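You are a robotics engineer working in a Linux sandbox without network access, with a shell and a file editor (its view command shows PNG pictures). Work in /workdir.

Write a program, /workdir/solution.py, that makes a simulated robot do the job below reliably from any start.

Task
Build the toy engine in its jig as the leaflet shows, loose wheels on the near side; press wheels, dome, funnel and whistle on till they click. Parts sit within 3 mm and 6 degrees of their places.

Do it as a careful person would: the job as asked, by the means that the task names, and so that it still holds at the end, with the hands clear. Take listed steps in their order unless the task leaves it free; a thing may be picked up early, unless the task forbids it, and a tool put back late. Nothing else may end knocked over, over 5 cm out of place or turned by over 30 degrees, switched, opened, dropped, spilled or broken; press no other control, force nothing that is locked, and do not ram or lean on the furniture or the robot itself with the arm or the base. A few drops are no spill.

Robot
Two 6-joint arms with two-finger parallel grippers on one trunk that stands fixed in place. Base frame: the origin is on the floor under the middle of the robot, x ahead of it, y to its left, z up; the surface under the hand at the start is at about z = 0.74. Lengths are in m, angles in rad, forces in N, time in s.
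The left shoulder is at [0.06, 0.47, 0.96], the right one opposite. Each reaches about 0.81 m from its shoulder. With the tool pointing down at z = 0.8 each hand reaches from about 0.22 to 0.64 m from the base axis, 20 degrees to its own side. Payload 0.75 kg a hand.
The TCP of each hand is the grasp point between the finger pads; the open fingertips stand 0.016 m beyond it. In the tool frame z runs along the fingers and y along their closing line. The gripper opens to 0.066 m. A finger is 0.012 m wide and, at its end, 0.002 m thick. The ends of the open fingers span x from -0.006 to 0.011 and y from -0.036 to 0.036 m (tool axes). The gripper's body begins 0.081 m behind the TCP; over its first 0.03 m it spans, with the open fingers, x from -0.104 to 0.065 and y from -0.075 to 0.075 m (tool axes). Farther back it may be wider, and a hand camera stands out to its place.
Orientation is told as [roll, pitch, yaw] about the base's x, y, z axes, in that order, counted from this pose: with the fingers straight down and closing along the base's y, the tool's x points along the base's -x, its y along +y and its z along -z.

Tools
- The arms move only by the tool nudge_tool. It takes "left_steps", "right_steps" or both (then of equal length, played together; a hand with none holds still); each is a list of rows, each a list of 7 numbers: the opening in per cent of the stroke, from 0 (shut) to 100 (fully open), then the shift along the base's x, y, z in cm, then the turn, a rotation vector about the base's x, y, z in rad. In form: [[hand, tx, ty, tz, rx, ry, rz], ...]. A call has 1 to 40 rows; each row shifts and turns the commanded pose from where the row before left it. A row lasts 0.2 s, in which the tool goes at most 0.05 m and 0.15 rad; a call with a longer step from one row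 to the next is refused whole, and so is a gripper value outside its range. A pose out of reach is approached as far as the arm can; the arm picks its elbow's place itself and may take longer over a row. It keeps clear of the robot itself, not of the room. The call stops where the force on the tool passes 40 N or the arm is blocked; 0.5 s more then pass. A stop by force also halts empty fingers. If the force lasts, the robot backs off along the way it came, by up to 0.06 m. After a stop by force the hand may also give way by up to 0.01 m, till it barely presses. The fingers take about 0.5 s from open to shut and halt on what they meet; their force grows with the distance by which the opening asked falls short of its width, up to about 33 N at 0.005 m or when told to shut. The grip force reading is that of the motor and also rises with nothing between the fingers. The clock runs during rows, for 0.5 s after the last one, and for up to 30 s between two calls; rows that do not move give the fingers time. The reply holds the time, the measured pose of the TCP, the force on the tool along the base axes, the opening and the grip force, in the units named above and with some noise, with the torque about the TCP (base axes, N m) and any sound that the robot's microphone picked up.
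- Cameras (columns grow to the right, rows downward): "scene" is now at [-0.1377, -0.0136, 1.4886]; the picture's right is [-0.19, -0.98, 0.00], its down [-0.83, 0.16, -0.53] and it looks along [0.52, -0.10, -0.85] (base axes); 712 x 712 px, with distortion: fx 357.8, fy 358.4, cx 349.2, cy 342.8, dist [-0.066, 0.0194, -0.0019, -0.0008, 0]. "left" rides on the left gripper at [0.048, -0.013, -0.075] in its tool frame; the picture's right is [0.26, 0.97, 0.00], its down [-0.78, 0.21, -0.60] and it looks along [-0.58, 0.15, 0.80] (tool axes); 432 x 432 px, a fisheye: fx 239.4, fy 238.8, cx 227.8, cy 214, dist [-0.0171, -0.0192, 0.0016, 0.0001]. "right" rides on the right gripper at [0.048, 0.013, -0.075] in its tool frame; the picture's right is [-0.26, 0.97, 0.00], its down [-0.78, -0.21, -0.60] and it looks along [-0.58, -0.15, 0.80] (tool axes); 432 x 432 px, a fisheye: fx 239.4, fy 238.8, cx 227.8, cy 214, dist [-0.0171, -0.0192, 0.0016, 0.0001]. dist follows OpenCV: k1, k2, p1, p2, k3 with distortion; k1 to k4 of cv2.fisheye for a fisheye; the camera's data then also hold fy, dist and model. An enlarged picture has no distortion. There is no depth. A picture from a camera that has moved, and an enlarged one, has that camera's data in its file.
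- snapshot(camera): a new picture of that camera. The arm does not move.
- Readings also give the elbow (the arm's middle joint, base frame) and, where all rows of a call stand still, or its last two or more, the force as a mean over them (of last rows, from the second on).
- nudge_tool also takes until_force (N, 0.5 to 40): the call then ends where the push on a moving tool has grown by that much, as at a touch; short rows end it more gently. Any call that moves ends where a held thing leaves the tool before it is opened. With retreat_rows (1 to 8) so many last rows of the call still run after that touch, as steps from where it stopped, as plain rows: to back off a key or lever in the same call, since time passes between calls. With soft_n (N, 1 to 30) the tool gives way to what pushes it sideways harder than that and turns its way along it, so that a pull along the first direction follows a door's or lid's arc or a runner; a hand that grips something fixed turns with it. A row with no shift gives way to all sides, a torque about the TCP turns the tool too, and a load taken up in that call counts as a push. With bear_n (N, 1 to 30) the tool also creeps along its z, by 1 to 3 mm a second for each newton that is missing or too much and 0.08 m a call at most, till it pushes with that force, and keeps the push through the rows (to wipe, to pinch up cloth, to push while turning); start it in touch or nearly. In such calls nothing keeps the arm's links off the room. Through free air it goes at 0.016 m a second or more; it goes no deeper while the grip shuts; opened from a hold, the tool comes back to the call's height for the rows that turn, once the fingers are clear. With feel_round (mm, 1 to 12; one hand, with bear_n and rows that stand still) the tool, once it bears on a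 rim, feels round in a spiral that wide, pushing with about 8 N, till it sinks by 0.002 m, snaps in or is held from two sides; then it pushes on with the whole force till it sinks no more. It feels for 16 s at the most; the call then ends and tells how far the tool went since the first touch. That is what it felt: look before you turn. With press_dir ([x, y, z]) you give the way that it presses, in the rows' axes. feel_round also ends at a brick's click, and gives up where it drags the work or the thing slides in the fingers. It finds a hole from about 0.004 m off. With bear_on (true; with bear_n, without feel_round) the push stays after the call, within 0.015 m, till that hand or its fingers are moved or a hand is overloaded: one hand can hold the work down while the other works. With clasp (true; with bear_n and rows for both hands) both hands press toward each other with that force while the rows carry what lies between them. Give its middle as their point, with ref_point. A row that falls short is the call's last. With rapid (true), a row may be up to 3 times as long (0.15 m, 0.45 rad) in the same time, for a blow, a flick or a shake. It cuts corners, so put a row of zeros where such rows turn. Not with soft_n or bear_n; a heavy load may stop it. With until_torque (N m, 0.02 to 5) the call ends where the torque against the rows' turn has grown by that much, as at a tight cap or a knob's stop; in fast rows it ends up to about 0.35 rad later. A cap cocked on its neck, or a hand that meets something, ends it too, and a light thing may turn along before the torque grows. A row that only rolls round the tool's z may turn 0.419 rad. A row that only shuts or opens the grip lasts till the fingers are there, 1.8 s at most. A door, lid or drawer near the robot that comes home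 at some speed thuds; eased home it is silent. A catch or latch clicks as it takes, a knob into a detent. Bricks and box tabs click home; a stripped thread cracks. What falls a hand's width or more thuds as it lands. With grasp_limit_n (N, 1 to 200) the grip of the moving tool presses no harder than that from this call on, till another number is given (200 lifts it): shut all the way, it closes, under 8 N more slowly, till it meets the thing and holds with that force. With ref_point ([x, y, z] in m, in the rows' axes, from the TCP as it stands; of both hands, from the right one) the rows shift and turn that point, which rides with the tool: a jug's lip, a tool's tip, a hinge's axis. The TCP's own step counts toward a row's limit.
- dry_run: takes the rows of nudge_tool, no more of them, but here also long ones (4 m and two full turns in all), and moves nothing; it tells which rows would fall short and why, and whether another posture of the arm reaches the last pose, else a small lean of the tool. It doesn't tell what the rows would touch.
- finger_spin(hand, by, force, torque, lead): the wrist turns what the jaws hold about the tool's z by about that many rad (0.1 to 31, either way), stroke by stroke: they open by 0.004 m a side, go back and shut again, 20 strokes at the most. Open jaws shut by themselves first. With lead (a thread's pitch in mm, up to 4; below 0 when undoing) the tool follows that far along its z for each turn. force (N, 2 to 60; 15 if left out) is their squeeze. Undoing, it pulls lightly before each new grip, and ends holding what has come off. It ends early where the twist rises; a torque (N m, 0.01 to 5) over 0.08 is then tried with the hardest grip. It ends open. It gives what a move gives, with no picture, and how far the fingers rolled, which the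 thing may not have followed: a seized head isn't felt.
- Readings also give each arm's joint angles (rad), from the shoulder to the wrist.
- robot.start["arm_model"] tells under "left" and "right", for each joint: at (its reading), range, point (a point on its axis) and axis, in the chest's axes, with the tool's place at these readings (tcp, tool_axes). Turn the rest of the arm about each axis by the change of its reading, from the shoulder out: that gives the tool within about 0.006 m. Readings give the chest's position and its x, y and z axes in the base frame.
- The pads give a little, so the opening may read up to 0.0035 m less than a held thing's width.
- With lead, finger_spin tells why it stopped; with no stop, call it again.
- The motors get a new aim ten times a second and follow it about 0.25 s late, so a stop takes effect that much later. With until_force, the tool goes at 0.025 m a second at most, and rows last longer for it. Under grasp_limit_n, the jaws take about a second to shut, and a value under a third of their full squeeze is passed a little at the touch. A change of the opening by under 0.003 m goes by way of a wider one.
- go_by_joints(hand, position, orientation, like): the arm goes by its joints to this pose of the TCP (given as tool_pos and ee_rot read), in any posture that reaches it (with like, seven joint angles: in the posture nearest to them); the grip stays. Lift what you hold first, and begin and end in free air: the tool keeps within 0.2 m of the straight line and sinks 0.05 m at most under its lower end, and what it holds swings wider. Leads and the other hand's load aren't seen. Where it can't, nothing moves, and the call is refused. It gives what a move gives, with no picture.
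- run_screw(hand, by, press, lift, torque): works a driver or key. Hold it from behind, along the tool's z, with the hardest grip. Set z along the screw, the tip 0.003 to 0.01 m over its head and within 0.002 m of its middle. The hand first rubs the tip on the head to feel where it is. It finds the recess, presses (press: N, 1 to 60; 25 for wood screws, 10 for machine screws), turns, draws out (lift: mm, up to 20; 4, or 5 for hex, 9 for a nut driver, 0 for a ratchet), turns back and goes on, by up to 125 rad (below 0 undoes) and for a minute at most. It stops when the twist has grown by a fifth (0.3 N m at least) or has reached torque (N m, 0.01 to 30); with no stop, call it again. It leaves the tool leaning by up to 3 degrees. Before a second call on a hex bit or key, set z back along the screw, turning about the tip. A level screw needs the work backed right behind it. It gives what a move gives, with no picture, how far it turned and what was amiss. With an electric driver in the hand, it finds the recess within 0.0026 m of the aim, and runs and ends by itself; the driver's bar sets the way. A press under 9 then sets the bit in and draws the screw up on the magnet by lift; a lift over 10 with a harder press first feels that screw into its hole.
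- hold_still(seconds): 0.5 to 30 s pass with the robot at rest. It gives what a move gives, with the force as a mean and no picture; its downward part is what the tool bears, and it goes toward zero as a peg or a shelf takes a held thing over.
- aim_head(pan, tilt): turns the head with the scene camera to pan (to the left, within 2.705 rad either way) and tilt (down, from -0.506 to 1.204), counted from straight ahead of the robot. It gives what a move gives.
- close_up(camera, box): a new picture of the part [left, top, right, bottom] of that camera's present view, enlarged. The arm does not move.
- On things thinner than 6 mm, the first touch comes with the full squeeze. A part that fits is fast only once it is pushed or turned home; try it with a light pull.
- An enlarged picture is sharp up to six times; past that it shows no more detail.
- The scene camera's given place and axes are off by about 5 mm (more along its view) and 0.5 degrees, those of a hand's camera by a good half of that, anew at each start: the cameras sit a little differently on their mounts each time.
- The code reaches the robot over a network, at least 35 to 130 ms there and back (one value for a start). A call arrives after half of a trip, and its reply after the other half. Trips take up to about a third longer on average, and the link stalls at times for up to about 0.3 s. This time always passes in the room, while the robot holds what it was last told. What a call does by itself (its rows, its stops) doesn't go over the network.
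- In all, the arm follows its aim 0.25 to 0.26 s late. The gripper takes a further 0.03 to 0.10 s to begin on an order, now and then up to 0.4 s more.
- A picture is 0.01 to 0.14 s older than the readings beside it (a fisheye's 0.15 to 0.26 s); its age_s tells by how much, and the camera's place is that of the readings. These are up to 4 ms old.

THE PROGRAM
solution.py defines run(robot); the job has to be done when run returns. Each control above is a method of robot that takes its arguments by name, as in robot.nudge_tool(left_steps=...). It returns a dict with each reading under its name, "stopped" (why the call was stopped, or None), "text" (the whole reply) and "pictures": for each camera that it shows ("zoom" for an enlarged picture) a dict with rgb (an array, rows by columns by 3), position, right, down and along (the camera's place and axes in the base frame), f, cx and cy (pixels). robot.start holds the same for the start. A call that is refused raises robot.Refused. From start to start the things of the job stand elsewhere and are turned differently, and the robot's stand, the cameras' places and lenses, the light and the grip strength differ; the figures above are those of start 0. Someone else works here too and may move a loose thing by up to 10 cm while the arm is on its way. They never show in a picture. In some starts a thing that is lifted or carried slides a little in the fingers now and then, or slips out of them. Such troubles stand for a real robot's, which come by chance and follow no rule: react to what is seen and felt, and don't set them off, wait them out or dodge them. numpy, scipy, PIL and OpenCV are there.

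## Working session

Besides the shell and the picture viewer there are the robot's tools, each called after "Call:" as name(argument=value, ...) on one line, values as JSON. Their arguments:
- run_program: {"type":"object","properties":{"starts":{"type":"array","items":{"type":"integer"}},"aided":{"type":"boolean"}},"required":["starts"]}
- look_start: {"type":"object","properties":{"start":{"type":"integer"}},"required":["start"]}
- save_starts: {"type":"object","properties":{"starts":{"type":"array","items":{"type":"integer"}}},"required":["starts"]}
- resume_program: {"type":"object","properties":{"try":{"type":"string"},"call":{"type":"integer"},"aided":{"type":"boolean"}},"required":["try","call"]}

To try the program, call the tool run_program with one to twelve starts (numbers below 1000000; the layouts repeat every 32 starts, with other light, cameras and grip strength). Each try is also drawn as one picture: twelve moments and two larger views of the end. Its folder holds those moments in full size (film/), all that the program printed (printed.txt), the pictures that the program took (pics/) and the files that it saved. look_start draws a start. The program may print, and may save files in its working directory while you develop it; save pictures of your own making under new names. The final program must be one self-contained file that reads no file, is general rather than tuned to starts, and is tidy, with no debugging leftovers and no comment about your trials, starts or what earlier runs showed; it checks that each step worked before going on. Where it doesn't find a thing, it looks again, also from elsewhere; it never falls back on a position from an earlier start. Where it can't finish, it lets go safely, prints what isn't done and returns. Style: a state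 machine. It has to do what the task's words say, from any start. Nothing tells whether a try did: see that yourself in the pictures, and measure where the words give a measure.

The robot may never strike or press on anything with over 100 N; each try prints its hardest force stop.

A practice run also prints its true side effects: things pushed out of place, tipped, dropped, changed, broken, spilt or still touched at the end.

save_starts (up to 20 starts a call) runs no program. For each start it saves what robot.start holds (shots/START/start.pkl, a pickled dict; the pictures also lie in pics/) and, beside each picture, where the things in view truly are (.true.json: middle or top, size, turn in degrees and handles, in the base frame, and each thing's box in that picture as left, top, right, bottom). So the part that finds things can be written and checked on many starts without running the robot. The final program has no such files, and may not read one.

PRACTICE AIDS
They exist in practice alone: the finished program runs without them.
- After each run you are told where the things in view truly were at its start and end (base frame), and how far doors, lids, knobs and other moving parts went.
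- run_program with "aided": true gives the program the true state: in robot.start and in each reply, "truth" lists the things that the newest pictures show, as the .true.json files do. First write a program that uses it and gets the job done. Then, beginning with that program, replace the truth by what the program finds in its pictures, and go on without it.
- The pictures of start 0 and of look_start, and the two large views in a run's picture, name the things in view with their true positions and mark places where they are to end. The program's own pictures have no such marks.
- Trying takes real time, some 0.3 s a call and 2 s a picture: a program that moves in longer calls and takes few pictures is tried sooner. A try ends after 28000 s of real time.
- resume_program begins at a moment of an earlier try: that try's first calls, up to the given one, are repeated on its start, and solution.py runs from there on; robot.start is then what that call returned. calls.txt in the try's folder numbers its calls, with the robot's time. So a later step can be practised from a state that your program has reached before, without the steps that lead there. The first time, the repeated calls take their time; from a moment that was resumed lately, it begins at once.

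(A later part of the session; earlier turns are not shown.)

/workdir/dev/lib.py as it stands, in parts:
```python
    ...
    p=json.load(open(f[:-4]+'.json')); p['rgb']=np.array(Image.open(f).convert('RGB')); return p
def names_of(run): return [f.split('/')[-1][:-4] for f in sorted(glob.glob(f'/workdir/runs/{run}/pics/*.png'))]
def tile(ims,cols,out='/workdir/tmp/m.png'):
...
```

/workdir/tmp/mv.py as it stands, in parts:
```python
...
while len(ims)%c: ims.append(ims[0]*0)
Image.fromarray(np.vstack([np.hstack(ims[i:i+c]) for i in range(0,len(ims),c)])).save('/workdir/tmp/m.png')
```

Call:
run_program(starts=[51,52,53,54,55,56,58,60,61,62,64,66])

```text
start 51: the program ran to its end; ended at 2190 s after 1756 calls; force stops 0; side effects: none; picture: runs/062_start51/film.png
truly, at the start (base frame, m): wheeled axle middle [0.62, 0.27, 0.773], turned 42.0 degrees; walnut keeper middle [0.582, -0.034, 0.749], turned 161.0 degrees; wheeled axle middle [0.705, 0.333, 0.773], turned -123.0 degrees; walnut keeper middle [0.533, -0.052, 0.749], turned 142.0 degrees; wheeled axle middle [0.433, 0.311, 0.773], turned -163.0 degrees; walnut keeper middle [0.272, 0.314, 0.749], turned 91.0 degrees; yellow buffer beam middle [0.576, -0.142, 0.75], turned 119.0 degrees; yellow buffer beam middle [0.318, 0.091, 0.75], turned -7.0 degrees; walnut footplate middle [0.371, -0.126, 0.745], turned -90.0 degrees; green boiler middle [0.533, -0.276, 0.762], turned -158.0 degrees; black smokebox middle [0.672, -0.458, 0.762], turned -79.0 degrees; blue cab middle [0.408, -0.315, 0.773], turned 149.0 degrees; white cab roof middle [0.644, -0.265, 0.745], turned 179.0 degrees; loose red wheel middle [0.468, 0.217, 0.746], turned -91.0 degrees; loose red wheel middle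 [0.325, 0.244, 0.746], turned -115.0 degrees; loose red wheel middle [0.531, 0.249, 0.746], turned 164.0 degrees
truly, at the end (base frame, m): wheeled axle middle [0.481, -0.05, 0.773], turned -90.0 degrees; walnut keeper middle [0.481, -0.05, 0.788], turned 90.0 degrees; wheeled axle middle [0.48, -0.102, 0.773], turned 90.0 degrees; walnut keeper middle [0.48, -0.102, 0.788], turned 90.0 degrees; wheeled axle middle [0.48, 0.002, 0.773], turned 90.0 degrees; walnut keeper middle [0.48, 0.002, 0.788], turned -90.0 degrees; yellow buffer beam middle [0.48, -0.161, 0.788], turned -90.0 degrees; yellow buffer beam middle [0.481, 0.06, 0.788], turned -90.0 degrees; walnut footplate middle [0.481, -0.05, 0.803], turned 90.0 degrees; green boiler middle [0.48, -0.05, 0.83], turned -90.0 degrees; black smokebox middle [0.48, -0.128, 0.83], turned -91.0 degrees; blue cab middle [0.48, 0.028, 0.841], turned 89.0 degrees; white cab roof middle [0.48, 0.028, 0.879], turned -164.0 degrees; loose red wheel middle [0.453, 0.002, 0.773], turned -90.0 degrees; loose red wheel middle [0.454, -0.05, 0.773], turned -90.0 degrees; loose red wheel middle [0.453, -0.102, 0.773], turned 90.0 degrees
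Setback: the wheel is not where it was.
Setback: the wheel at -52 mm has missed its axle.
Setback: the cab at +78 mm does not go in.
The engine is built.

start 52: the program ran to its end; ended at 1661 s after 1368 calls; force stops 0; side effects: none; picture: runs/062_start52/film.png
truly, at the start (base frame, m): wheeled axle middle [0.665, 0.419, 0.773], turned -136.0 degrees; walnut keeper middle [0.351, 0.415, 0.749], turned 114.0 degrees; wheeled axle middle [0.581, 0.498, 0.773], turned 27.0 degrees; walnut keeper middle [0.694, 0.336, 0.749], turned 119.0 degrees; wheeled axle middle [0.579, 0.178, 0.773], turned 128.0 degrees; walnut keeper middle [0.3, 0.351, 0.749], turned -126.0 degrees; yellow buffer beam middle [0.271, 0.464, 0.75], turned -57.0 degrees; yellow buffer beam middle [0.51, 0.294, 0.75], turned 18.0 degrees; walnut footplate middle [0.288, 0.06, 0.745], turned -127.0 degrees; green boiler middle [0.536, -0.12, 0.762], turned 26.0 degrees; black smokebox middle [0.255, -0.322, 0.762], turned 99.0 degrees; blue cab middle [0.325, -0.199, 0.773], turned 168.0 degrees; white cab roof middle [0.553, 0.029, 0.745], turned 44.0 degrees; loose red wheel middle [0.317, 0.25, 0.746], turned 102.0 degrees; loose red wheel middle [0.488, 0.382, 0.746], turned -147.0 degrees; loose red wheel middle [0.37, 0.535, 0.746], turned -81.0 degrees
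truly, at the end (base frame, m): wheeled axle middle [0.43, -0.002, 0.773], turned 90.0 degrees; wheeled axle middle [0.431, 0.103, 0.773], turned -90.0 degrees; wheeled axle middle [0.43, 0.05, 0.773], turned 90.0 degrees; yellow buffer beam middle [0.431, -0.061, 0.788], turned 91.0 degrees; yellow buffer beam middle [0.431, 0.161, 0.788], turned -90.0 degrees; walnut footplate middle [0.431, 0.05, 0.803], turned 90.0 degrees; green boiler middle [0.431, 0.05, 0.83], turned 90.0 degrees; black smokebox middle [0.431, -0.027, 0.83], turned -91.0 degrees; blue cab middle [0.431, 0.128, 0.841], turned 90.0 degrees; white cab roof middle [0.431, 0.128, 0.879], turned 114.0 degrees; loose red wheel middle [0.403, -0.002, 0.773], turned 90.0 degrees; loose red wheel middle [0.404, 0.103, 0.773], turned -90.0 degrees; loose red wheel middle [0.402, 0.05, 0.773], turned -90.0 degrees; yellow dome middle [0.431, 0.024, 0.864], turned -74.0 degrees; black funnel middle [0.431, -0.028, 0.874], turned -158.0 degrees; red whistle middle [0.431, 0.128, 0.898], turned 6.0 degrees
The engine is built.

start 53: the program ran to its end; ended at 1669 s after 1378 calls; force stops 0; side effects: none; picture: runs/062_start53/film.png
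truly, at the start (base frame, m): wheeled axle middle [0.555, 0.187, 0.773], turned -13.0 degrees; walnut keeper middle [0.614, 0.065, 0.749], turned -124.0 degrees; wheeled axle middle [0.63, 0.187, 0.773], turned 91.0 degrees; walnut keeper middle [0.377, 0.127, 0.749], turned 18.0 degrees; wheeled axle middle [0.463, 0.187, 0.773], turned 81.0 degrees; walnut keeper middle [0.583, 0.354, 0.749], turned 70.0 degrees; yellow buffer beam middle [0.522, 0.001, 0.75], turned -35.0 degrees; yellow buffer beam middle [0.384, 0.465, 0.75], turned -99.0 degrees; walnut footplate middle [0.288, -0.12, 0.745], turned -92.0 degrees; green boiler middle [0.551, -0.172, 0.762], turned -145.0 degrees; black smokebox middle [0.309, -0.308, 0.762], turned 133.0 degrees; blue cab middle [0.444, -0.561, 0.773], turned -30.0 degrees; white cab roof middle [0.445, -0.362, 0.745], turned -46.0 degrees; loose red wheel middle [0.314, 0.133, 0.746], turned -135.0 degrees; loose red wheel middle [0.336, 0.28, 0.746], turned 132.0 degrees; loose red wheel middle [0.27, 0.435, 0.746], turned -177.0 degrees
truly, at the end (base frame, m): wheeled axle middle [0.431, -0.049, 0.773], turned -90.0 degrees; walnut keeper middle [0.429, -0.101, 0.788], turned 90.0 degrees; wheeled axle middle [0.43, -0.102, 0.773], turned -89.0 degrees; walnut keeper middle [0.427, 0.002, 0.788], turned 90.0 degrees; wheeled axle middle [0.428, 0.003, 0.773], turned 91.0 degrees; walnut keeper middle [0.43, -0.049, 0.788], turned 90.0 degrees; yellow buffer beam middle [0.431, -0.16, 0.788], turned 90.0 degrees; yellow buffer beam middle [0.429, 0.061, 0.788], turned -91.0 degrees; walnut footplate middle [0.43, -0.049, 0.803], turned -90.0 degrees; green boiler middle [0.43, -0.049, 0.83], turned -90.0 degrees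; black smokebox middle [0.43, -0.127, 0.83], turned -90.0 degrees; blue cab middle [0.43, 0.029, 0.841], turned -90.0 degrees; white cab roof middle [0.429, 0.028, 0.879], turned -166.0 degrees; loose red wheel middle [0.401, 0.002, 0.773], turned -89.0 degrees; loose red wheel middle [0.402, -0.102, 0.773], turned 91.0 degrees; loose red wheel middle [0.404, -0.049, 0.773], turned -90.0 degrees
The engine is built.

start 54: the program ran to its end; ended at 1781 s after 1532 calls; force stops 0; side effects: none; picture: runs/062_start54/film.png
truly, at the start (base frame, m): wheeled axle middle [0.547, 0.176, 0.773], turned -97.0 degrees; walnut keeper middle [0.236, 0.096, 0.749], turned -92.0 degrees; wheeled axle middle [0.539, 0.298, 0.773], turned -164.0 degrees; walnut keeper middle [0.514, -0.03, 0.749], turned 71.0 degrees; wheeled axle middle [0.497, 0.396, 0.773], turned -97.0 degrees; walnut keeper middle [0.592, -0.013, 0.749], turned 31.0 degrees; yellow buffer beam middle [0.343, 0.035, 0.75], turned 105.0 degrees; yellow buffer beam middle [0.423, 0.434, 0.75], turned 162.0 degrees; walnut footplate middle [0.297, -0.123, 0.745], turned 88.0 degrees; green boiler middle [0.534, -0.101, 0.762], turned 20.0 degrees; black smokebox middle [0.38, -0.237, 0.762], turned 74.0 degrees; blue cab middle [0.501, -0.231, 0.773], turned 138.0 degrees; white cab roof middle [0.566, -0.451, 0.745], turned -130.0 degrees; loose red wheel middle [0.351, 0.139, 0.746], turned -66.0 degrees; loose red wheel middle [0.438, 0.23, 0.746], turned -64.0 degrees; loose red wheel middle [0.321, 0.26, 0.746], turned 169.0 degrees
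truly, at the end (base frame, m): wheeled axle middle [0.43, -0.102, 0.773], turned 90.0 degrees; walnut keeper middle [0.429, -0.05, 0.788], turned 90.0 degrees; wheeled axle middle [0.43, -0.05, 0.773], turned 91.0 degrees; walnut keeper middle [0.43, 0.002, 0.788], turned 90.0 degrees; wheeled axle middle [0.431, 0.002, 0.773], turned 90.0 degrees; walnut keeper middle [0.429, -0.102, 0.788], turned -90.0 degrees; yellow buffer beam middle [0.431, 0.06, 0.788], turned 89.0 degrees; yellow buffer beam middle [0.431, -0.161, 0.788], turned 91.0 degrees; walnut footplate middle [0.431, -0.05, 0.803], turned 90.0 degrees; green boiler middle [0.431, -0.05, 0.83], turned 90.0 degrees; black smokebox middle [0.431, -0.127, 0.83], turned 90.0 degrees; blue cab middle [0.431, 0.028, 0.841], turned 90.0 degrees; white cab roof middle [0.431, 0.028, 0.879], turned 91.0 degrees; loose red wheel middle [0.402, -0.102, 0.773], turned 90.0 degrees; loose red wheel middle [0.403, 0.002, 0.773], turned -90.0 degrees; loose red wheel middle [0.403, -0.05, 0.773], turned -89.0 degrees
The engine is built.

start 55: the program ran to its end; ended at 1911 s after 1576 calls; force stops 0; side effects: none; picture: runs/062_start55/film.png
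truly, at the start (base frame, m): wheeled axle middle [0.614, 0.131, 0.773], turned -140.0 degrees; walnut keeper middle [0.6, 0.06, 0.749], turned -60.0 degrees; wheeled axle middle [0.648, 0.207, 0.773], turned -12.0 degrees; walnut keeper middle [0.348, 0.041, 0.749], turned -141.0 degrees; wheeled axle middle [0.247, 0.141, 0.773], turned 35.0 degrees; walnut keeper middle [0.224, 0.05, 0.749], turned 34.0 degrees; yellow buffer beam middle [0.382, -0.048, 0.75], turned -1.0 degrees; yellow buffer beam middle [0.207, -0.091, 0.75], turned -10.0 degrees; walnut footplate middle [0.277, -0.136, 0.745], turned 89.0 degrees; green boiler middle [0.351, -0.429, 0.762], turned 5.0 degrees; black smokebox middle [0.483, -0.416, 0.762], turned 28.0 degrees; blue cab middle [0.558, -0.076, 0.773], turned 9.0 degrees; white cab roof middle [0.367, -0.218, 0.745], turned 74.0 degrees; loose red wheel middle [0.489, 0.126, 0.746], turned 61.0 degrees; loose red wheel middle [0.338, 0.243, 0.746], turned 157.0 degrees; loose red wheel middle [0.51, 0.211, 0.746], turned -133.0 degrees
truly, at the end (base frame, m): wheeled axle middle [0.432, -0.099, 0.773], turned 90.0 degrees; walnut keeper middle [0.429, -0.151, 0.788], turned 90.0 degrees; wheeled axle middle [0.431, -0.047, 0.773], turned 90.0 degrees; walnut keeper middle [0.43, -0.047, 0.788], turned -90.0 degrees; wheeled axle middle [0.43, -0.151, 0.773], turned 90.0 degrees; walnut keeper middle [0.43, -0.099, 0.788], turned -90.0 degrees; yellow buffer beam middle [0.43, -0.21, 0.788], turned -89.0 degrees; yellow buffer beam middle [0.43, 0.011, 0.788], turned -91.0 degrees; walnut footplate middle [0.43, -0.099, 0.803], turned 90.0 degrees; green boiler middle [0.43, -0.099, 0.83], turned 90.0 degrees; black smokebox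 middle [0.43, -0.177, 0.83], turned 90.0 degrees; blue cab middle [0.43, -0.021, 0.841], turned 90.0 degrees; white cab roof middle [0.43, -0.021, 0.879], turned 163.0 degrees; loose red wheel middle [0.403, -0.151, 0.773], turned 90.0 degrees; loose red wheel middle [0.404, -0.099, 0.773], turned -90.0 degrees; loose red wheel middle [0.404, -0.047, 0.773], turned -90.0 degrees
Setback: the axle at +52 mm does not show in its place.
The engine is built.

start 56: the program ran to its end; ended at 1869 s after 1507 calls; force stops 0; side effects: none; picture: runs/062_start56/film.png
truly, at the start (base frame, m): wheeled axle middle [0.671, 0.208, 0.773], turned 89.0 degrees; walnut keeper middle [0.325, 0.123, 0.749], turned -48.0 degrees; wheeled axle middle [0.289, 0.261, 0.773], turned 169.0 degrees; walnut keeper middle [0.478, 0.303, 0.749], turned -30.0 degrees; wheeled axle middle [0.596, 0.087, 0.773], turned 72.0 degrees; walnut keeper middle [0.415, 0.403, 0.749], turned 155.0 degrees; yellow buffer beam middle [0.411, 0.006, 0.75], turned 145.0 degrees; yellow buffer beam middle [0.573, 0.227, 0.75], turned -168.0 degrees; walnut footplate middle [0.311, -0.096, 0.745], turned -77.0 degrees; green boiler middle [0.665, -0.181, 0.762], turned 96.0 degrees; black smokebox middle [0.43, -0.351, 0.762], turned 28.0 degrees; blue cab middle [0.323, -0.351, 0.773], turned 109.0 degrees; white cab roof middle [0.569, -0.108, 0.745], turned 58.0 degrees; loose red wheel middle [0.428, 0.083, 0.746], turned -51.0 degrees; loose red wheel middle [0.386, 0.197, 0.746], turned 154.0 degrees; loose red wheel middle [0.678, 0.281, 0.746], turned 17.0 degrees
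truly, at the end (base frame, m): wheeled axle middle [0.481, -0.101, 0.773], turned -90.0 degrees; walnut keeper middle [0.481, -0.048, 0.788], turned -90.0 degrees; wheeled axle middle [0.481, -0.049, 0.773], turned -90.0 degrees; walnut keeper middle [0.48, -0.101, 0.788], turned -90.0 degrees; wheeled axle middle [0.481, -0.153, 0.773], turned -90.0 degrees; walnut keeper middle [0.481, -0.153, 0.788], turned 90.0 degrees; yellow buffer beam middle [0.48, -0.211, 0.788], turned 90.0 degrees; yellow buffer beam middle [0.479, 0.01, 0.788], turned 89.0 degrees; walnut footplate middle [0.48, -0.101, 0.803], turned -90.0 degrees; green boiler middle [0.48, -0.1, 0.83], turned 90.0 degrees; black smokebox middle [0.481, -0.178, 0.83], turned 90.0 degrees; blue cab middle [0.48, -0.023, 0.841], turned 0.0 degrees; white cab roof middle [0.48, -0.023, 0.879], turned 55.0 degrees; loose red wheel middle [0.454, -0.049, 0.773], turned 90.0 degrees; loose red wheel middle [0.454, -0.101, 0.773], turned -90.0 degrees; loose red wheel middle [0.453, -0.153, 0.773], turned 90.0 degrees
Setback: the wheel at +52 mm does not go home.
Setback: the wheel at +52 mm does not go home.
The engine is built.

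start 58: the program ran to its end; ended at 2913 s after 2031 calls; force stops 0; side effects: none; picture: runs/062_start58/film.png
truly, at the start (base frame, m): wheeled axle middle [0.367, 0.336, 0.773], turned 173.0 degrees; wheeled axle middle [0.587, 0.223, 0.773], turned -23.0 degrees; walnut keeper middle [0.475, 0.282, 0.749], turned -175.0 degrees; wheeled axle middle [0.702, 0.248, 0.773], turned 55.0 degrees; walnut keeper middle [0.409, 0.118, 0.749], turned 163.0 degrees; yellow buffer beam middle [0.458, 0.345, 0.75], turned -110.0 degrees; yellow buffer beam middle [0.349, 0.189, 0.75], turned -126.0 degrees; walnut footplate middle [0.5, -0.304, 0.745], turned -173.0 degrees; green boiler middle [0.618, -0.101, 0.762], turned -157.0 degrees; black smokebox middle [0.5, -0.434, 0.762], turned -143.0 degrees; blue cab middle [0.297, -0.358, 0.773], turned 103.0 degrees; white cab roof middle [0.7, -0.411, 0.745], turned -123.0 degrees; loose red wheel middle [0.346, 0.031, 0.746], turned 178.0 degrees; loose red wheel middle [0.461, 0.184, 0.746], turned -147.0 degrees; loose red wheel middle [0.602, 0.298, 0.746], turned -173.0 degrees; yellow dome middle [0.533, -0.018, 0.752], turned -156.0 degrees
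truly, at the end (base frame, m): wheeled axle middle [0.481, 0.003, 0.773], turned 90.0 degrees; wheeled axle middle [0.481, -0.05, 0.773], turned -90.0 degrees; wheeled axle middle [0.481, -0.101, 0.773], turned -90.0 degrees; yellow buffer beam middle [0.48, -0.16, 0.788], turned -90.0 degrees; yellow buffer beam middle [0.479, 0.061, 0.788], turned -89.0 degrees; walnut footplate middle [0.479, -0.05, 0.803], turned 90.0 degrees; green boiler middle [0.48, -0.05, 0.83], turned -90.0 degrees; black smokebox middle [0.48, -0.128, 0.83], turned -90.0 degrees; blue cab middle [0.48, 0.028, 0.841], turned -1.0 degrees; white cab roof middle [0.48, 0.028, 0.879], turned -90.0 degrees; loose red wheel middle [0.453, 0.003, 0.773], turned 90.0 degrees; loose red wheel middle [0.453, -0.049, 0.773], turned -90.0 degrees; loose red wheel middle [0.454, -0.102, 0.773], turned -90.0 degrees; yellow dome middle [0.48, -0.076, 0.864], turned -100.0 degrees; black funnel middle [0.48, -0.128, 0.874], turned -165.0 degrees; red whistle middle [0.48, 0.028, 0.898], turned -178.0 degrees
Setback: the right arm was stopped: stopped in row 7 (right hand): the held thing left the tool; the commanded pose is now the measured one.
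Setback: something holds the right hand up.
Setback: the right arm was stopped: stopped in row 4 (right hand): the held thing left the tool; the commanded pose is now the measured one.
Setback: the wheel at +52 mm does not go home.
Setback: the wheel at +52 mm does not show.
Setback: the keeper is not where it was.
The engine is built.

start 60: the program ran to its end; ended at 1904 s after 1498 calls; force stops 0; side effects: none; picture: runs/062_start60/film.png
truly, at the start (base frame, m): wheeled axle middle [0.584, -0.027, 0.773], turned -99.0 degrees; walnut keeper middle [0.477, 0.093, 0.749], turned 143.0 degrees; wheeled axle middle [0.261, 0.288, 0.773], turned -2.0 degrees; walnut keeper middle [0.53, 0.095, 0.749], turned -142.0 degrees; wheeled axle middle [0.653, 0.202, 0.773], turned -28.0 degrees; walnut keeper middle [0.228, 0.05, 0.749], turned -43.0 degrees; yellow buffer beam middle [0.514, -0.141, 0.75], turned 107.0 degrees; yellow buffer beam middle [0.403, 0.314, 0.75], turned 113.0 degrees; walnut footplate middle [0.329, -0.131, 0.745], turned -114.0 degrees; green boiler middle [0.389, -0.581, 0.762], turned -42.0 degrees; black smokebox middle [0.606, -0.561, 0.762], turned -85.0 degrees; blue cab middle [0.426, -0.353, 0.773], turned -147.0 degrees; white cab roof middle [0.583, -0.219, 0.745], turned 11.0 degrees; loose red wheel middle [0.336, 0.097, 0.746], turned -23.0 degrees; loose red wheel middle [0.277, 0.185, 0.746], turned -72.0 degrees; loose red wheel middle [0.563, 0.269, 0.746], turned 22.0 degrees
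truly, at the end (base frame, m): wheeled axle middle [0.43, -0.101, 0.773], turned 90.0 degrees; walnut keeper middle [0.428, -0.153, 0.788], turned -90.0 degrees; wheeled axle middle [0.429, -0.049, 0.773], turned 90.0 degrees; walnut keeper middle [0.43, -0.101, 0.788], turned -90.0 degrees; wheeled axle middle [0.429, -0.153, 0.773], turned -90.0 degrees; walnut keeper middle [0.427, -0.049, 0.788], turned 90.0 degrees; yellow buffer beam middle [0.429, -0.211, 0.788], turned 89.0 degrees; yellow buffer beam middle [0.43, 0.01, 0.788], turned 89.0 degrees; walnut footplate middle [0.43, -0.1, 0.803], turned -90.0 degrees; green boiler middle [0.43, -0.101, 0.83], turned 90.0 degrees; black smokebox middle [0.43, -0.179, 0.83], turned 90.0 degrees; blue cab middle [0.43, -0.022, 0.841], turned 91.0 degrees; white cab roof middle [0.43, -0.023, 0.879], turned 70.0 degrees; loose red wheel middle [0.401, -0.049, 0.773], turned 90.0 degrees; loose red wheel middle [0.403, -0.101, 0.773], turned 90.0 degrees; loose red wheel middle [0.402, -0.153, 0.773], turned 90.0 degrees
The engine is built.

start 61: the program ran to its end; ended at 1675 s after 1353 calls; force stops 0; side effects: none; picture: runs/062_start61/film.png
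truly, at the start (base frame, m): wheeled axle middle [0.576, 0.191, 0.773], turned 127.0 degrees; walnut keeper middle [0.44, 0.153, 0.749], turned -175.0 degrees; wheeled axle middle [0.525, -0.079, 0.773], turned 160.0 degrees; walnut keeper middle [0.308, 0.364, 0.749], turned -67.0 degrees; wheeled axle middle [0.32, 0.242, 0.773], turned -131.0 degrees; walnut keeper middle [0.441, 0.424, 0.749], turned -120.0 degrees; yellow buffer beam middle [0.553, 0.058, 0.75], turned -21.0 degrees; yellow buffer beam middle [0.493, 0.088, 0.75], turned -180.0 degrees; walnut footplate middle [0.277, -0.032, 0.745], turned 127.0 degrees; green boiler middle [0.365, -0.352, 0.762], turned -90.0 degrees; black smokebox middle [0.464, -0.446, 0.762], turned 70.0 degrees; blue cab middle [0.567, -0.465, 0.773], turned 65.0 degrees; white cab roof middle [0.459, -0.301, 0.745], turned 171.0 degrees; loose red wheel middle [0.355, 0.142, 0.746], turned 91.0 degrees; loose red wheel middle [0.492, 0.208, 0.746], turned -177.0 degrees; loose red wheel middle [0.421, 0.322, 0.746], turned -129.0 degrees
truly, at the end (base frame, m): wheeled axle middle [0.431, -0.05, 0.773], turned -90.0 degrees; wheeled axle middle [0.431, -0.102, 0.773], turned -91.0 degrees; wheeled axle middle [0.429, 0.002, 0.773], turned -90.0 degrees; walnut keeper middle [0.428, 0.002, 0.788], turned 90.0 degrees; yellow buffer beam middle [0.43, -0.161, 0.788], turned 90.0 degrees; yellow buffer beam middle [0.43, 0.06, 0.788], turned 90.0 degrees; walnut footplate middle [0.43, -0.05, 0.803], turned 90.0 degrees; green boiler middle [0.43, -0.05, 0.83], turned -90.0 degrees; black smokebox middle [0.43, -0.128, 0.83], turned 89.0 degrees; blue cab middle [0.43, 0.028, 0.841], turned -90.0 degrees; white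 cab roof middle [0.43, 0.028, 0.879], turned 54.0 degrees; loose red wheel middle [0.402, 0.002, 0.773], turned -90.0 degrees; loose red wheel middle [0.403, -0.102, 0.773], turned -91.0 degrees; loose red wheel middle [0.404, -0.05, 0.773], turned -90.0 degrees; yellow dome middle [0.43, -0.076, 0.864], turned -123.0 degrees; black funnel middle [0.43, -0.128, 0.874], turned -125.0 degrees
The engine is built.

start 62: the program ran to its end; ended at 1838 s after 1508 calls; force stops 0; side effects: none; picture: runs/062_start62/film.png
truly, at the start (base frame, m): wheeled axle middle [0.378, 0.164, 0.773], turned 44.0 degrees; walnut keeper middle [0.319, 0.315, 0.749], turned -84.0 degrees; wheeled axle middle [0.447, 0.35, 0.773], turned 55.0 degrees; walnut keeper middle [0.618, 0.215, 0.749], turned 85.0 degrees; wheeled axle middle [0.688, 0.315, 0.773], turned -90.0 degrees; walnut keeper middle [0.358, 0.034, 0.749], turned -27.0 degrees; yellow buffer beam middle [0.391, -0.079, 0.75], turned 7.0 degrees; yellow buffer beam middle [0.282, 0.105, 0.75], turned -62.0 degrees; walnut footplate middle [0.32, -0.136, 0.745], turned -89.0 degrees; green boiler middle [0.575, -0.614, 0.762], turned -55.0 degrees; black smokebox middle [0.575, -0.248, 0.762], turned 9.0 degrees; blue cab middle [0.323, -0.333, 0.773], turned 17.0 degrees; white cab roof middle [0.572, -0.37, 0.745], turned 131.0 degrees; loose red wheel middle [0.64, -0.058, 0.746], turned 13.0 degrees; loose red wheel middle [0.63, 0.139, 0.746], turned -47.0 degrees; loose red wheel middle [0.47, 0.262, 0.746], turned -97.0 degrees
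truly, at the end (base frame, m): wheeled axle middle [0.48, -0.099, 0.773], turned -89.0 degrees; walnut keeper middle [0.479, -0.099, 0.788], turned -90.0 degrees; wheeled axle middle [0.48, -0.047, 0.773], turned -90.0 degrees; walnut keeper middle [0.478, -0.151, 0.788], turned 90.0 degrees; wheeled axle middle [0.479, -0.152, 0.773], turned 90.0 degrees; walnut keeper middle [0.48, -0.047, 0.788], turned 90.0 degrees; yellow buffer beam middle [0.481, -0.21, 0.788], turned 91.0 degrees; yellow buffer beam middle [0.48, 0.011, 0.788], turned 90.0 degrees; walnut footplate middle [0.48, -0.099, 0.803], turned -90.0 degrees; green boiler middle [0.48, -0.099, 0.83], turned -90.0 degrees; black smokebox middle [0.48, -0.177, 0.83], turned 91.0 degrees; blue cab middle [0.48, -0.021, 0.841], turned -90.0 degrees; white cab roof middle [0.48, -0.021, 0.879], turned -1.0 degrees; loose red wheel middle [0.452, -0.152, 0.773], turned 90.0 degrees; loose red wheel middle [0.453, -0.047, 0.773], turned -90.0 degrees; loose red wheel middle [0.453, -0.1, 0.773], turned -89.0 degrees
Setback: the right arm was stopped: stopped in row 4 (right hand): the held thing left the tool; the commanded pose is now the measured one.
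The engine is built.

start 64: the program ran to its end; ended at 2050 s after 1732 calls; force stops 0; side effects: none; picture: runs/062_start64/film.png
truly, at the start (base frame, m): wheeled axle middle [0.33, 0.175, 0.773], turned 126.0 degrees; walnut keeper middle [0.328, 0.112, 0.749], turned 113.0 degrees; wheeled axle middle [0.679, 0.133, 0.773], turned 136.0 degrees; walnut keeper middle [0.465, -0.011, 0.749], turned -7.0 degrees; wheeled axle middle [0.462, 0.298, 0.773], turned -92.0 degrees; walnut keeper middle [0.376, -0.132, 0.749], turned 131.0 degrees; yellow buffer beam middle [0.377, -0.068, 0.75], turned 43.0 degrees; yellow buffer beam middle [0.39, 0.045, 0.75], turned 83.0 degrees; walnut footplate middle [0.632, -0.193, 0.745], turned -82.0 degrees; green boiler middle [0.649, -0.425, 0.762], turned 168.0 degrees; black smokebox middle [0.55, -0.584, 0.762], turned 65.0 degrees; blue cab middle [0.379, -0.497, 0.773], turned 81.0 degrees; white cab roof middle [0.382, -0.269, 0.745], turned 114.0 degrees; loose red wheel middle [0.569, -0.018, 0.746], turned 91.0 degrees; loose red wheel middle [0.428, 0.121, 0.746], turned 128.0 degrees; loose red wheel middle [0.596, 0.125, 0.746], turned -84.0 degrees
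truly, at the end (base frame, m): wheeled axle middle [0.48, -0.147, 0.773], turned -91.0 degrees; wheeled axle middle [0.481, -0.252, 0.773], turned 90.0 degrees; wheeled axle middle [0.481, -0.199, 0.773], turned -90.0 degrees; walnut keeper middle [0.48, -0.147, 0.788], turned 90.0 degrees; yellow buffer beam middle [0.481, -0.089, 0.788], turned -90.0 degrees; yellow buffer beam middle [0.479, -0.31, 0.788], turned 90.0 degrees; walnut footplate middle [0.48, -0.2, 0.803], turned 90.0 degrees; green boiler middle [0.48, -0.199, 0.83], turned -90.0 degrees; black smokebox middle [0.48, -0.277, 0.83], turned 90.0 degrees; blue cab middle [0.481, -0.122, 0.841], turned 1.0 degrees; white cab roof middle [0.481, -0.121, 0.879], turned 159.0 degrees; loose red wheel middle [0.452, -0.147, 0.773], turned -91.0 degrees; loose red wheel middle [0.454, -0.199, 0.773], turned -90.0 degrees; loose red wheel middle [0.454, -0.251, 0.773], turned -90.0 degrees; yellow dome middle [0.48, -0.226, 0.864], turned 54.0 degrees; black funnel middle [0.48, -0.278, 0.874], turned -113.0 degrees
Setback: the axle at +52 mm does not show in its place.
The engine is built.

start 66: the program ran to its end; ended at 2394 s after 1835 calls; force stops 0; side effects: none; picture: runs/062_start66/film.png
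truly, at the start (base frame, m): wheeled axle middle [0.457, 0.4, 0.773], turned 84.0 degrees; walnut keeper middle [0.491, 0.021, 0.749], turned -24.0 degrees; wheeled axle middle [0.237, 0.131, 0.773], turned 111.0 degrees; walnut keeper middle [0.35, 0.175, 0.749], turned 2.0 degrees; wheeled axle middle [0.608, 0.422, 0.773], turned 151.0 degrees; walnut keeper middle [0.245, 0.276, 0.749], turned -30.0 degrees; yellow buffer beam middle [0.511, 0.128, 0.75], turned -133.0 degrees; yellow buffer beam middle [0.439, 0.504, 0.75], turned -76.0 degrees; walnut footplate middle [0.35, -0.026, 0.745], turned 87.0 degrees; green boiler middle [0.519, -0.059, 0.762], turned -2.0 degrees; black smokebox middle [0.432, -0.339, 0.762], turned 95.0 degrees; blue cab middle [0.286, -0.398, 0.773], turned 4.0 degrees; white cab roof middle [0.557, -0.368, 0.745], turned -17.0 degrees; loose red wheel middle [0.626, 0.309, 0.746], turned -55.0 degrees; loose red wheel middle [0.359, 0.344, 0.746], turned 138.0 degrees; loose red wheel middle [0.331, 0.454, 0.746], turned -172.0 degrees
truly, at the end (base frame, m): wheeled axle middle [0.43, 0.05, 0.773], turned -90.0 degrees; wheeled axle middle [0.428, 0.103, 0.773], turned 90.0 degrees; wheeled axle middle [0.43, -0.002, 0.773], turned 90.0 degrees; yellow buffer beam middle [0.429, -0.06, 0.788], turned -90.0 degrees; yellow buffer beam middle [0.43, 0.161, 0.788], turned -91.0 degrees; walnut footplate middle [0.429, 0.05, 0.803], turned 90.0 degrees; green boiler middle [0.429, 0.05, 0.83], turned -90.0 degrees; black smokebox middle [0.429, -0.027, 0.83], turned 90.0 degrees; blue cab middle [0.429, 0.128, 0.841], turned 0.0 degrees; white cab roof middle [0.43, 0.128, 0.879], turned -48.0 degrees; loose red wheel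 middle [0.402, -0.002, 0.773], turned -90.0 degrees; loose red wheel middle [0.401, 0.103, 0.773], turned 90.0 degrees; loose red wheel middle [0.402, 0.05, 0.773], turned 90.0 degrees; yellow dome middle [0.429, 0.024, 0.864], turned -136.0 degrees; black funnel middle [0.429, -0.028, 0.874], turned -34.0 degrees; red whistle middle [0.43, 0.128, 0.898], turned 113.0 degrees
Setback: the wheel at +0 mm does not show in its place.
Setback: the axle at +0 mm does not show in its place.
Setback: a pose is out of the left arm's reach.
Setback: a pose is out of the left arm's reach.
The engine is built.
```

```bash
cd /workdir; ls runs/062_start53 runs/062_start53/film; ls runs/062_start53/pics | tail -8; cat runs/062_start53/printed.txt; tail -5 runs/062_start53/calls.txt | cut -c1-300
```

```text
runs/062_start53:
calls.txt
film
film.png
pics
printed.txt
solution.py

runs/062_start53/film:
00_0s.png
01_50s.png
02_97s.png
03_179s.png
04_285s.png
05_435s.png
06_604s.png
07_826s.png
08_1024s.png
09_1265s.png
10_1477s.png
11_1669s.png
981_right.json
981_right.png
990_right.json
990_right.png
996_right.json
996_right.png
999_right.json
999_right.png
The engine is built.
1374 1660.4 s snapshot
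1375 1662.2 s nudge_tool
1376 1668.8 s nudge_tool
1377 1668.8 s snapshot
1378 1668.9 s close_up
```

View /workdir/runs/062_start53/film.png

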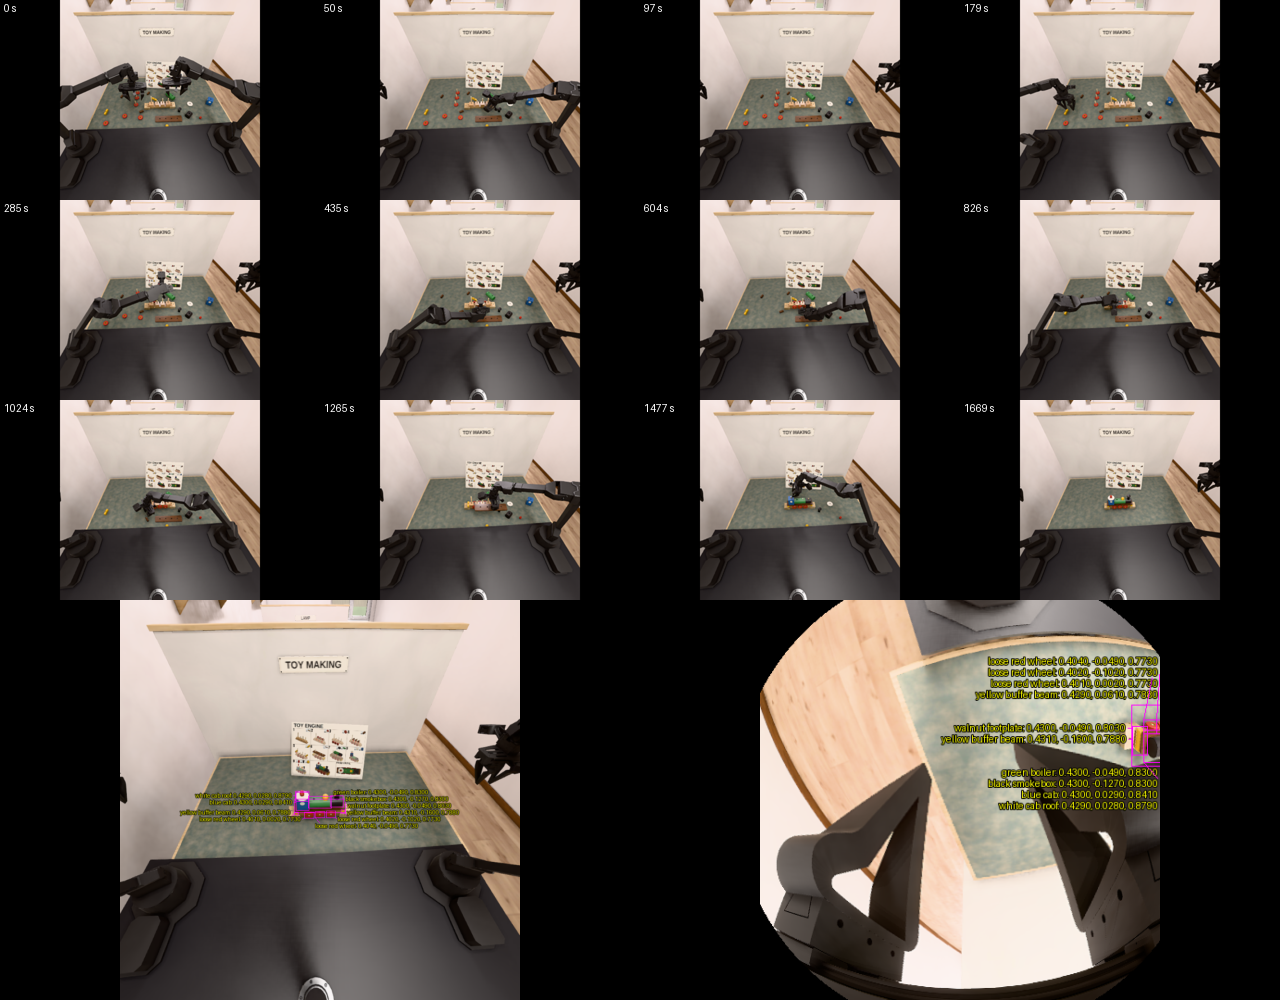

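```bash
cd /workdir && python3 - <<'EOF'
import glob,re,cv2,numpy as np,os
ims=[]
for d in sorted(glob.glob('runs/062_start*')):
    fs=sorted(glob.glob(d+'/pics/*.png'),key=lambda f:int(os.path.basename(f).split('_')[0]))
    print(d,[os.path.basename(f) for f in fs[-3:]])
    im=cv2.imread(fs[-1]); h,w=im.shape[:2]
    im=cv2.resize(im[int(h*.12):int(h*.88)],(520,395),interpolation=cv2.INTER_AREA); cv2.putText(im,d[-2:],(5,30),0,1,(0,255,255),2); ims.append(im)
cv2.imwrite('tmp/m.png',np.vstack([np.hstack(ims[i:i+3]) for i in range(0,12,3)]))
EOF
```

```text
runs/062_start51 ['1809_right.png', '1813_scene.png', '1814_zoom.png']
runs/062_start52 ['1425_left.png', '1428_scene.png', '1429_zoom.png']
runs/062_start53 ['1435_right.png', '1438_scene.png', '1439_zoom.png']
runs/062_start54 ['1590_right.png', '1593_scene.png', '1594_zoom.png']
runs/062_start55 ['1635_right.png', '1638_scene.png', '1639_zoom.png']
runs/062_start56 ['1566_right.png', '1569_scene.png', '1570_zoom.png']
runs/062_start58 ['2091_right.png', '2094_scene.png', '2095_zoom.png']
runs/062_start60 ['1556_right.png', '1559_scene.png', '1560_zoom.png']
runs/062_start61 ['1409_right.png', '1413_scene.png', '1414_zoom.png']
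runs/062_start62 ['1566_right.png', '1569_scene.png', '1570_zoom.png']
runs/062_start64 ['1791_right.png', '1794_scene.png', '1795_zoom.png']
runs/062_start66 ['1896_right.png', '1900_scene.png', '1901_zoom.png']
```

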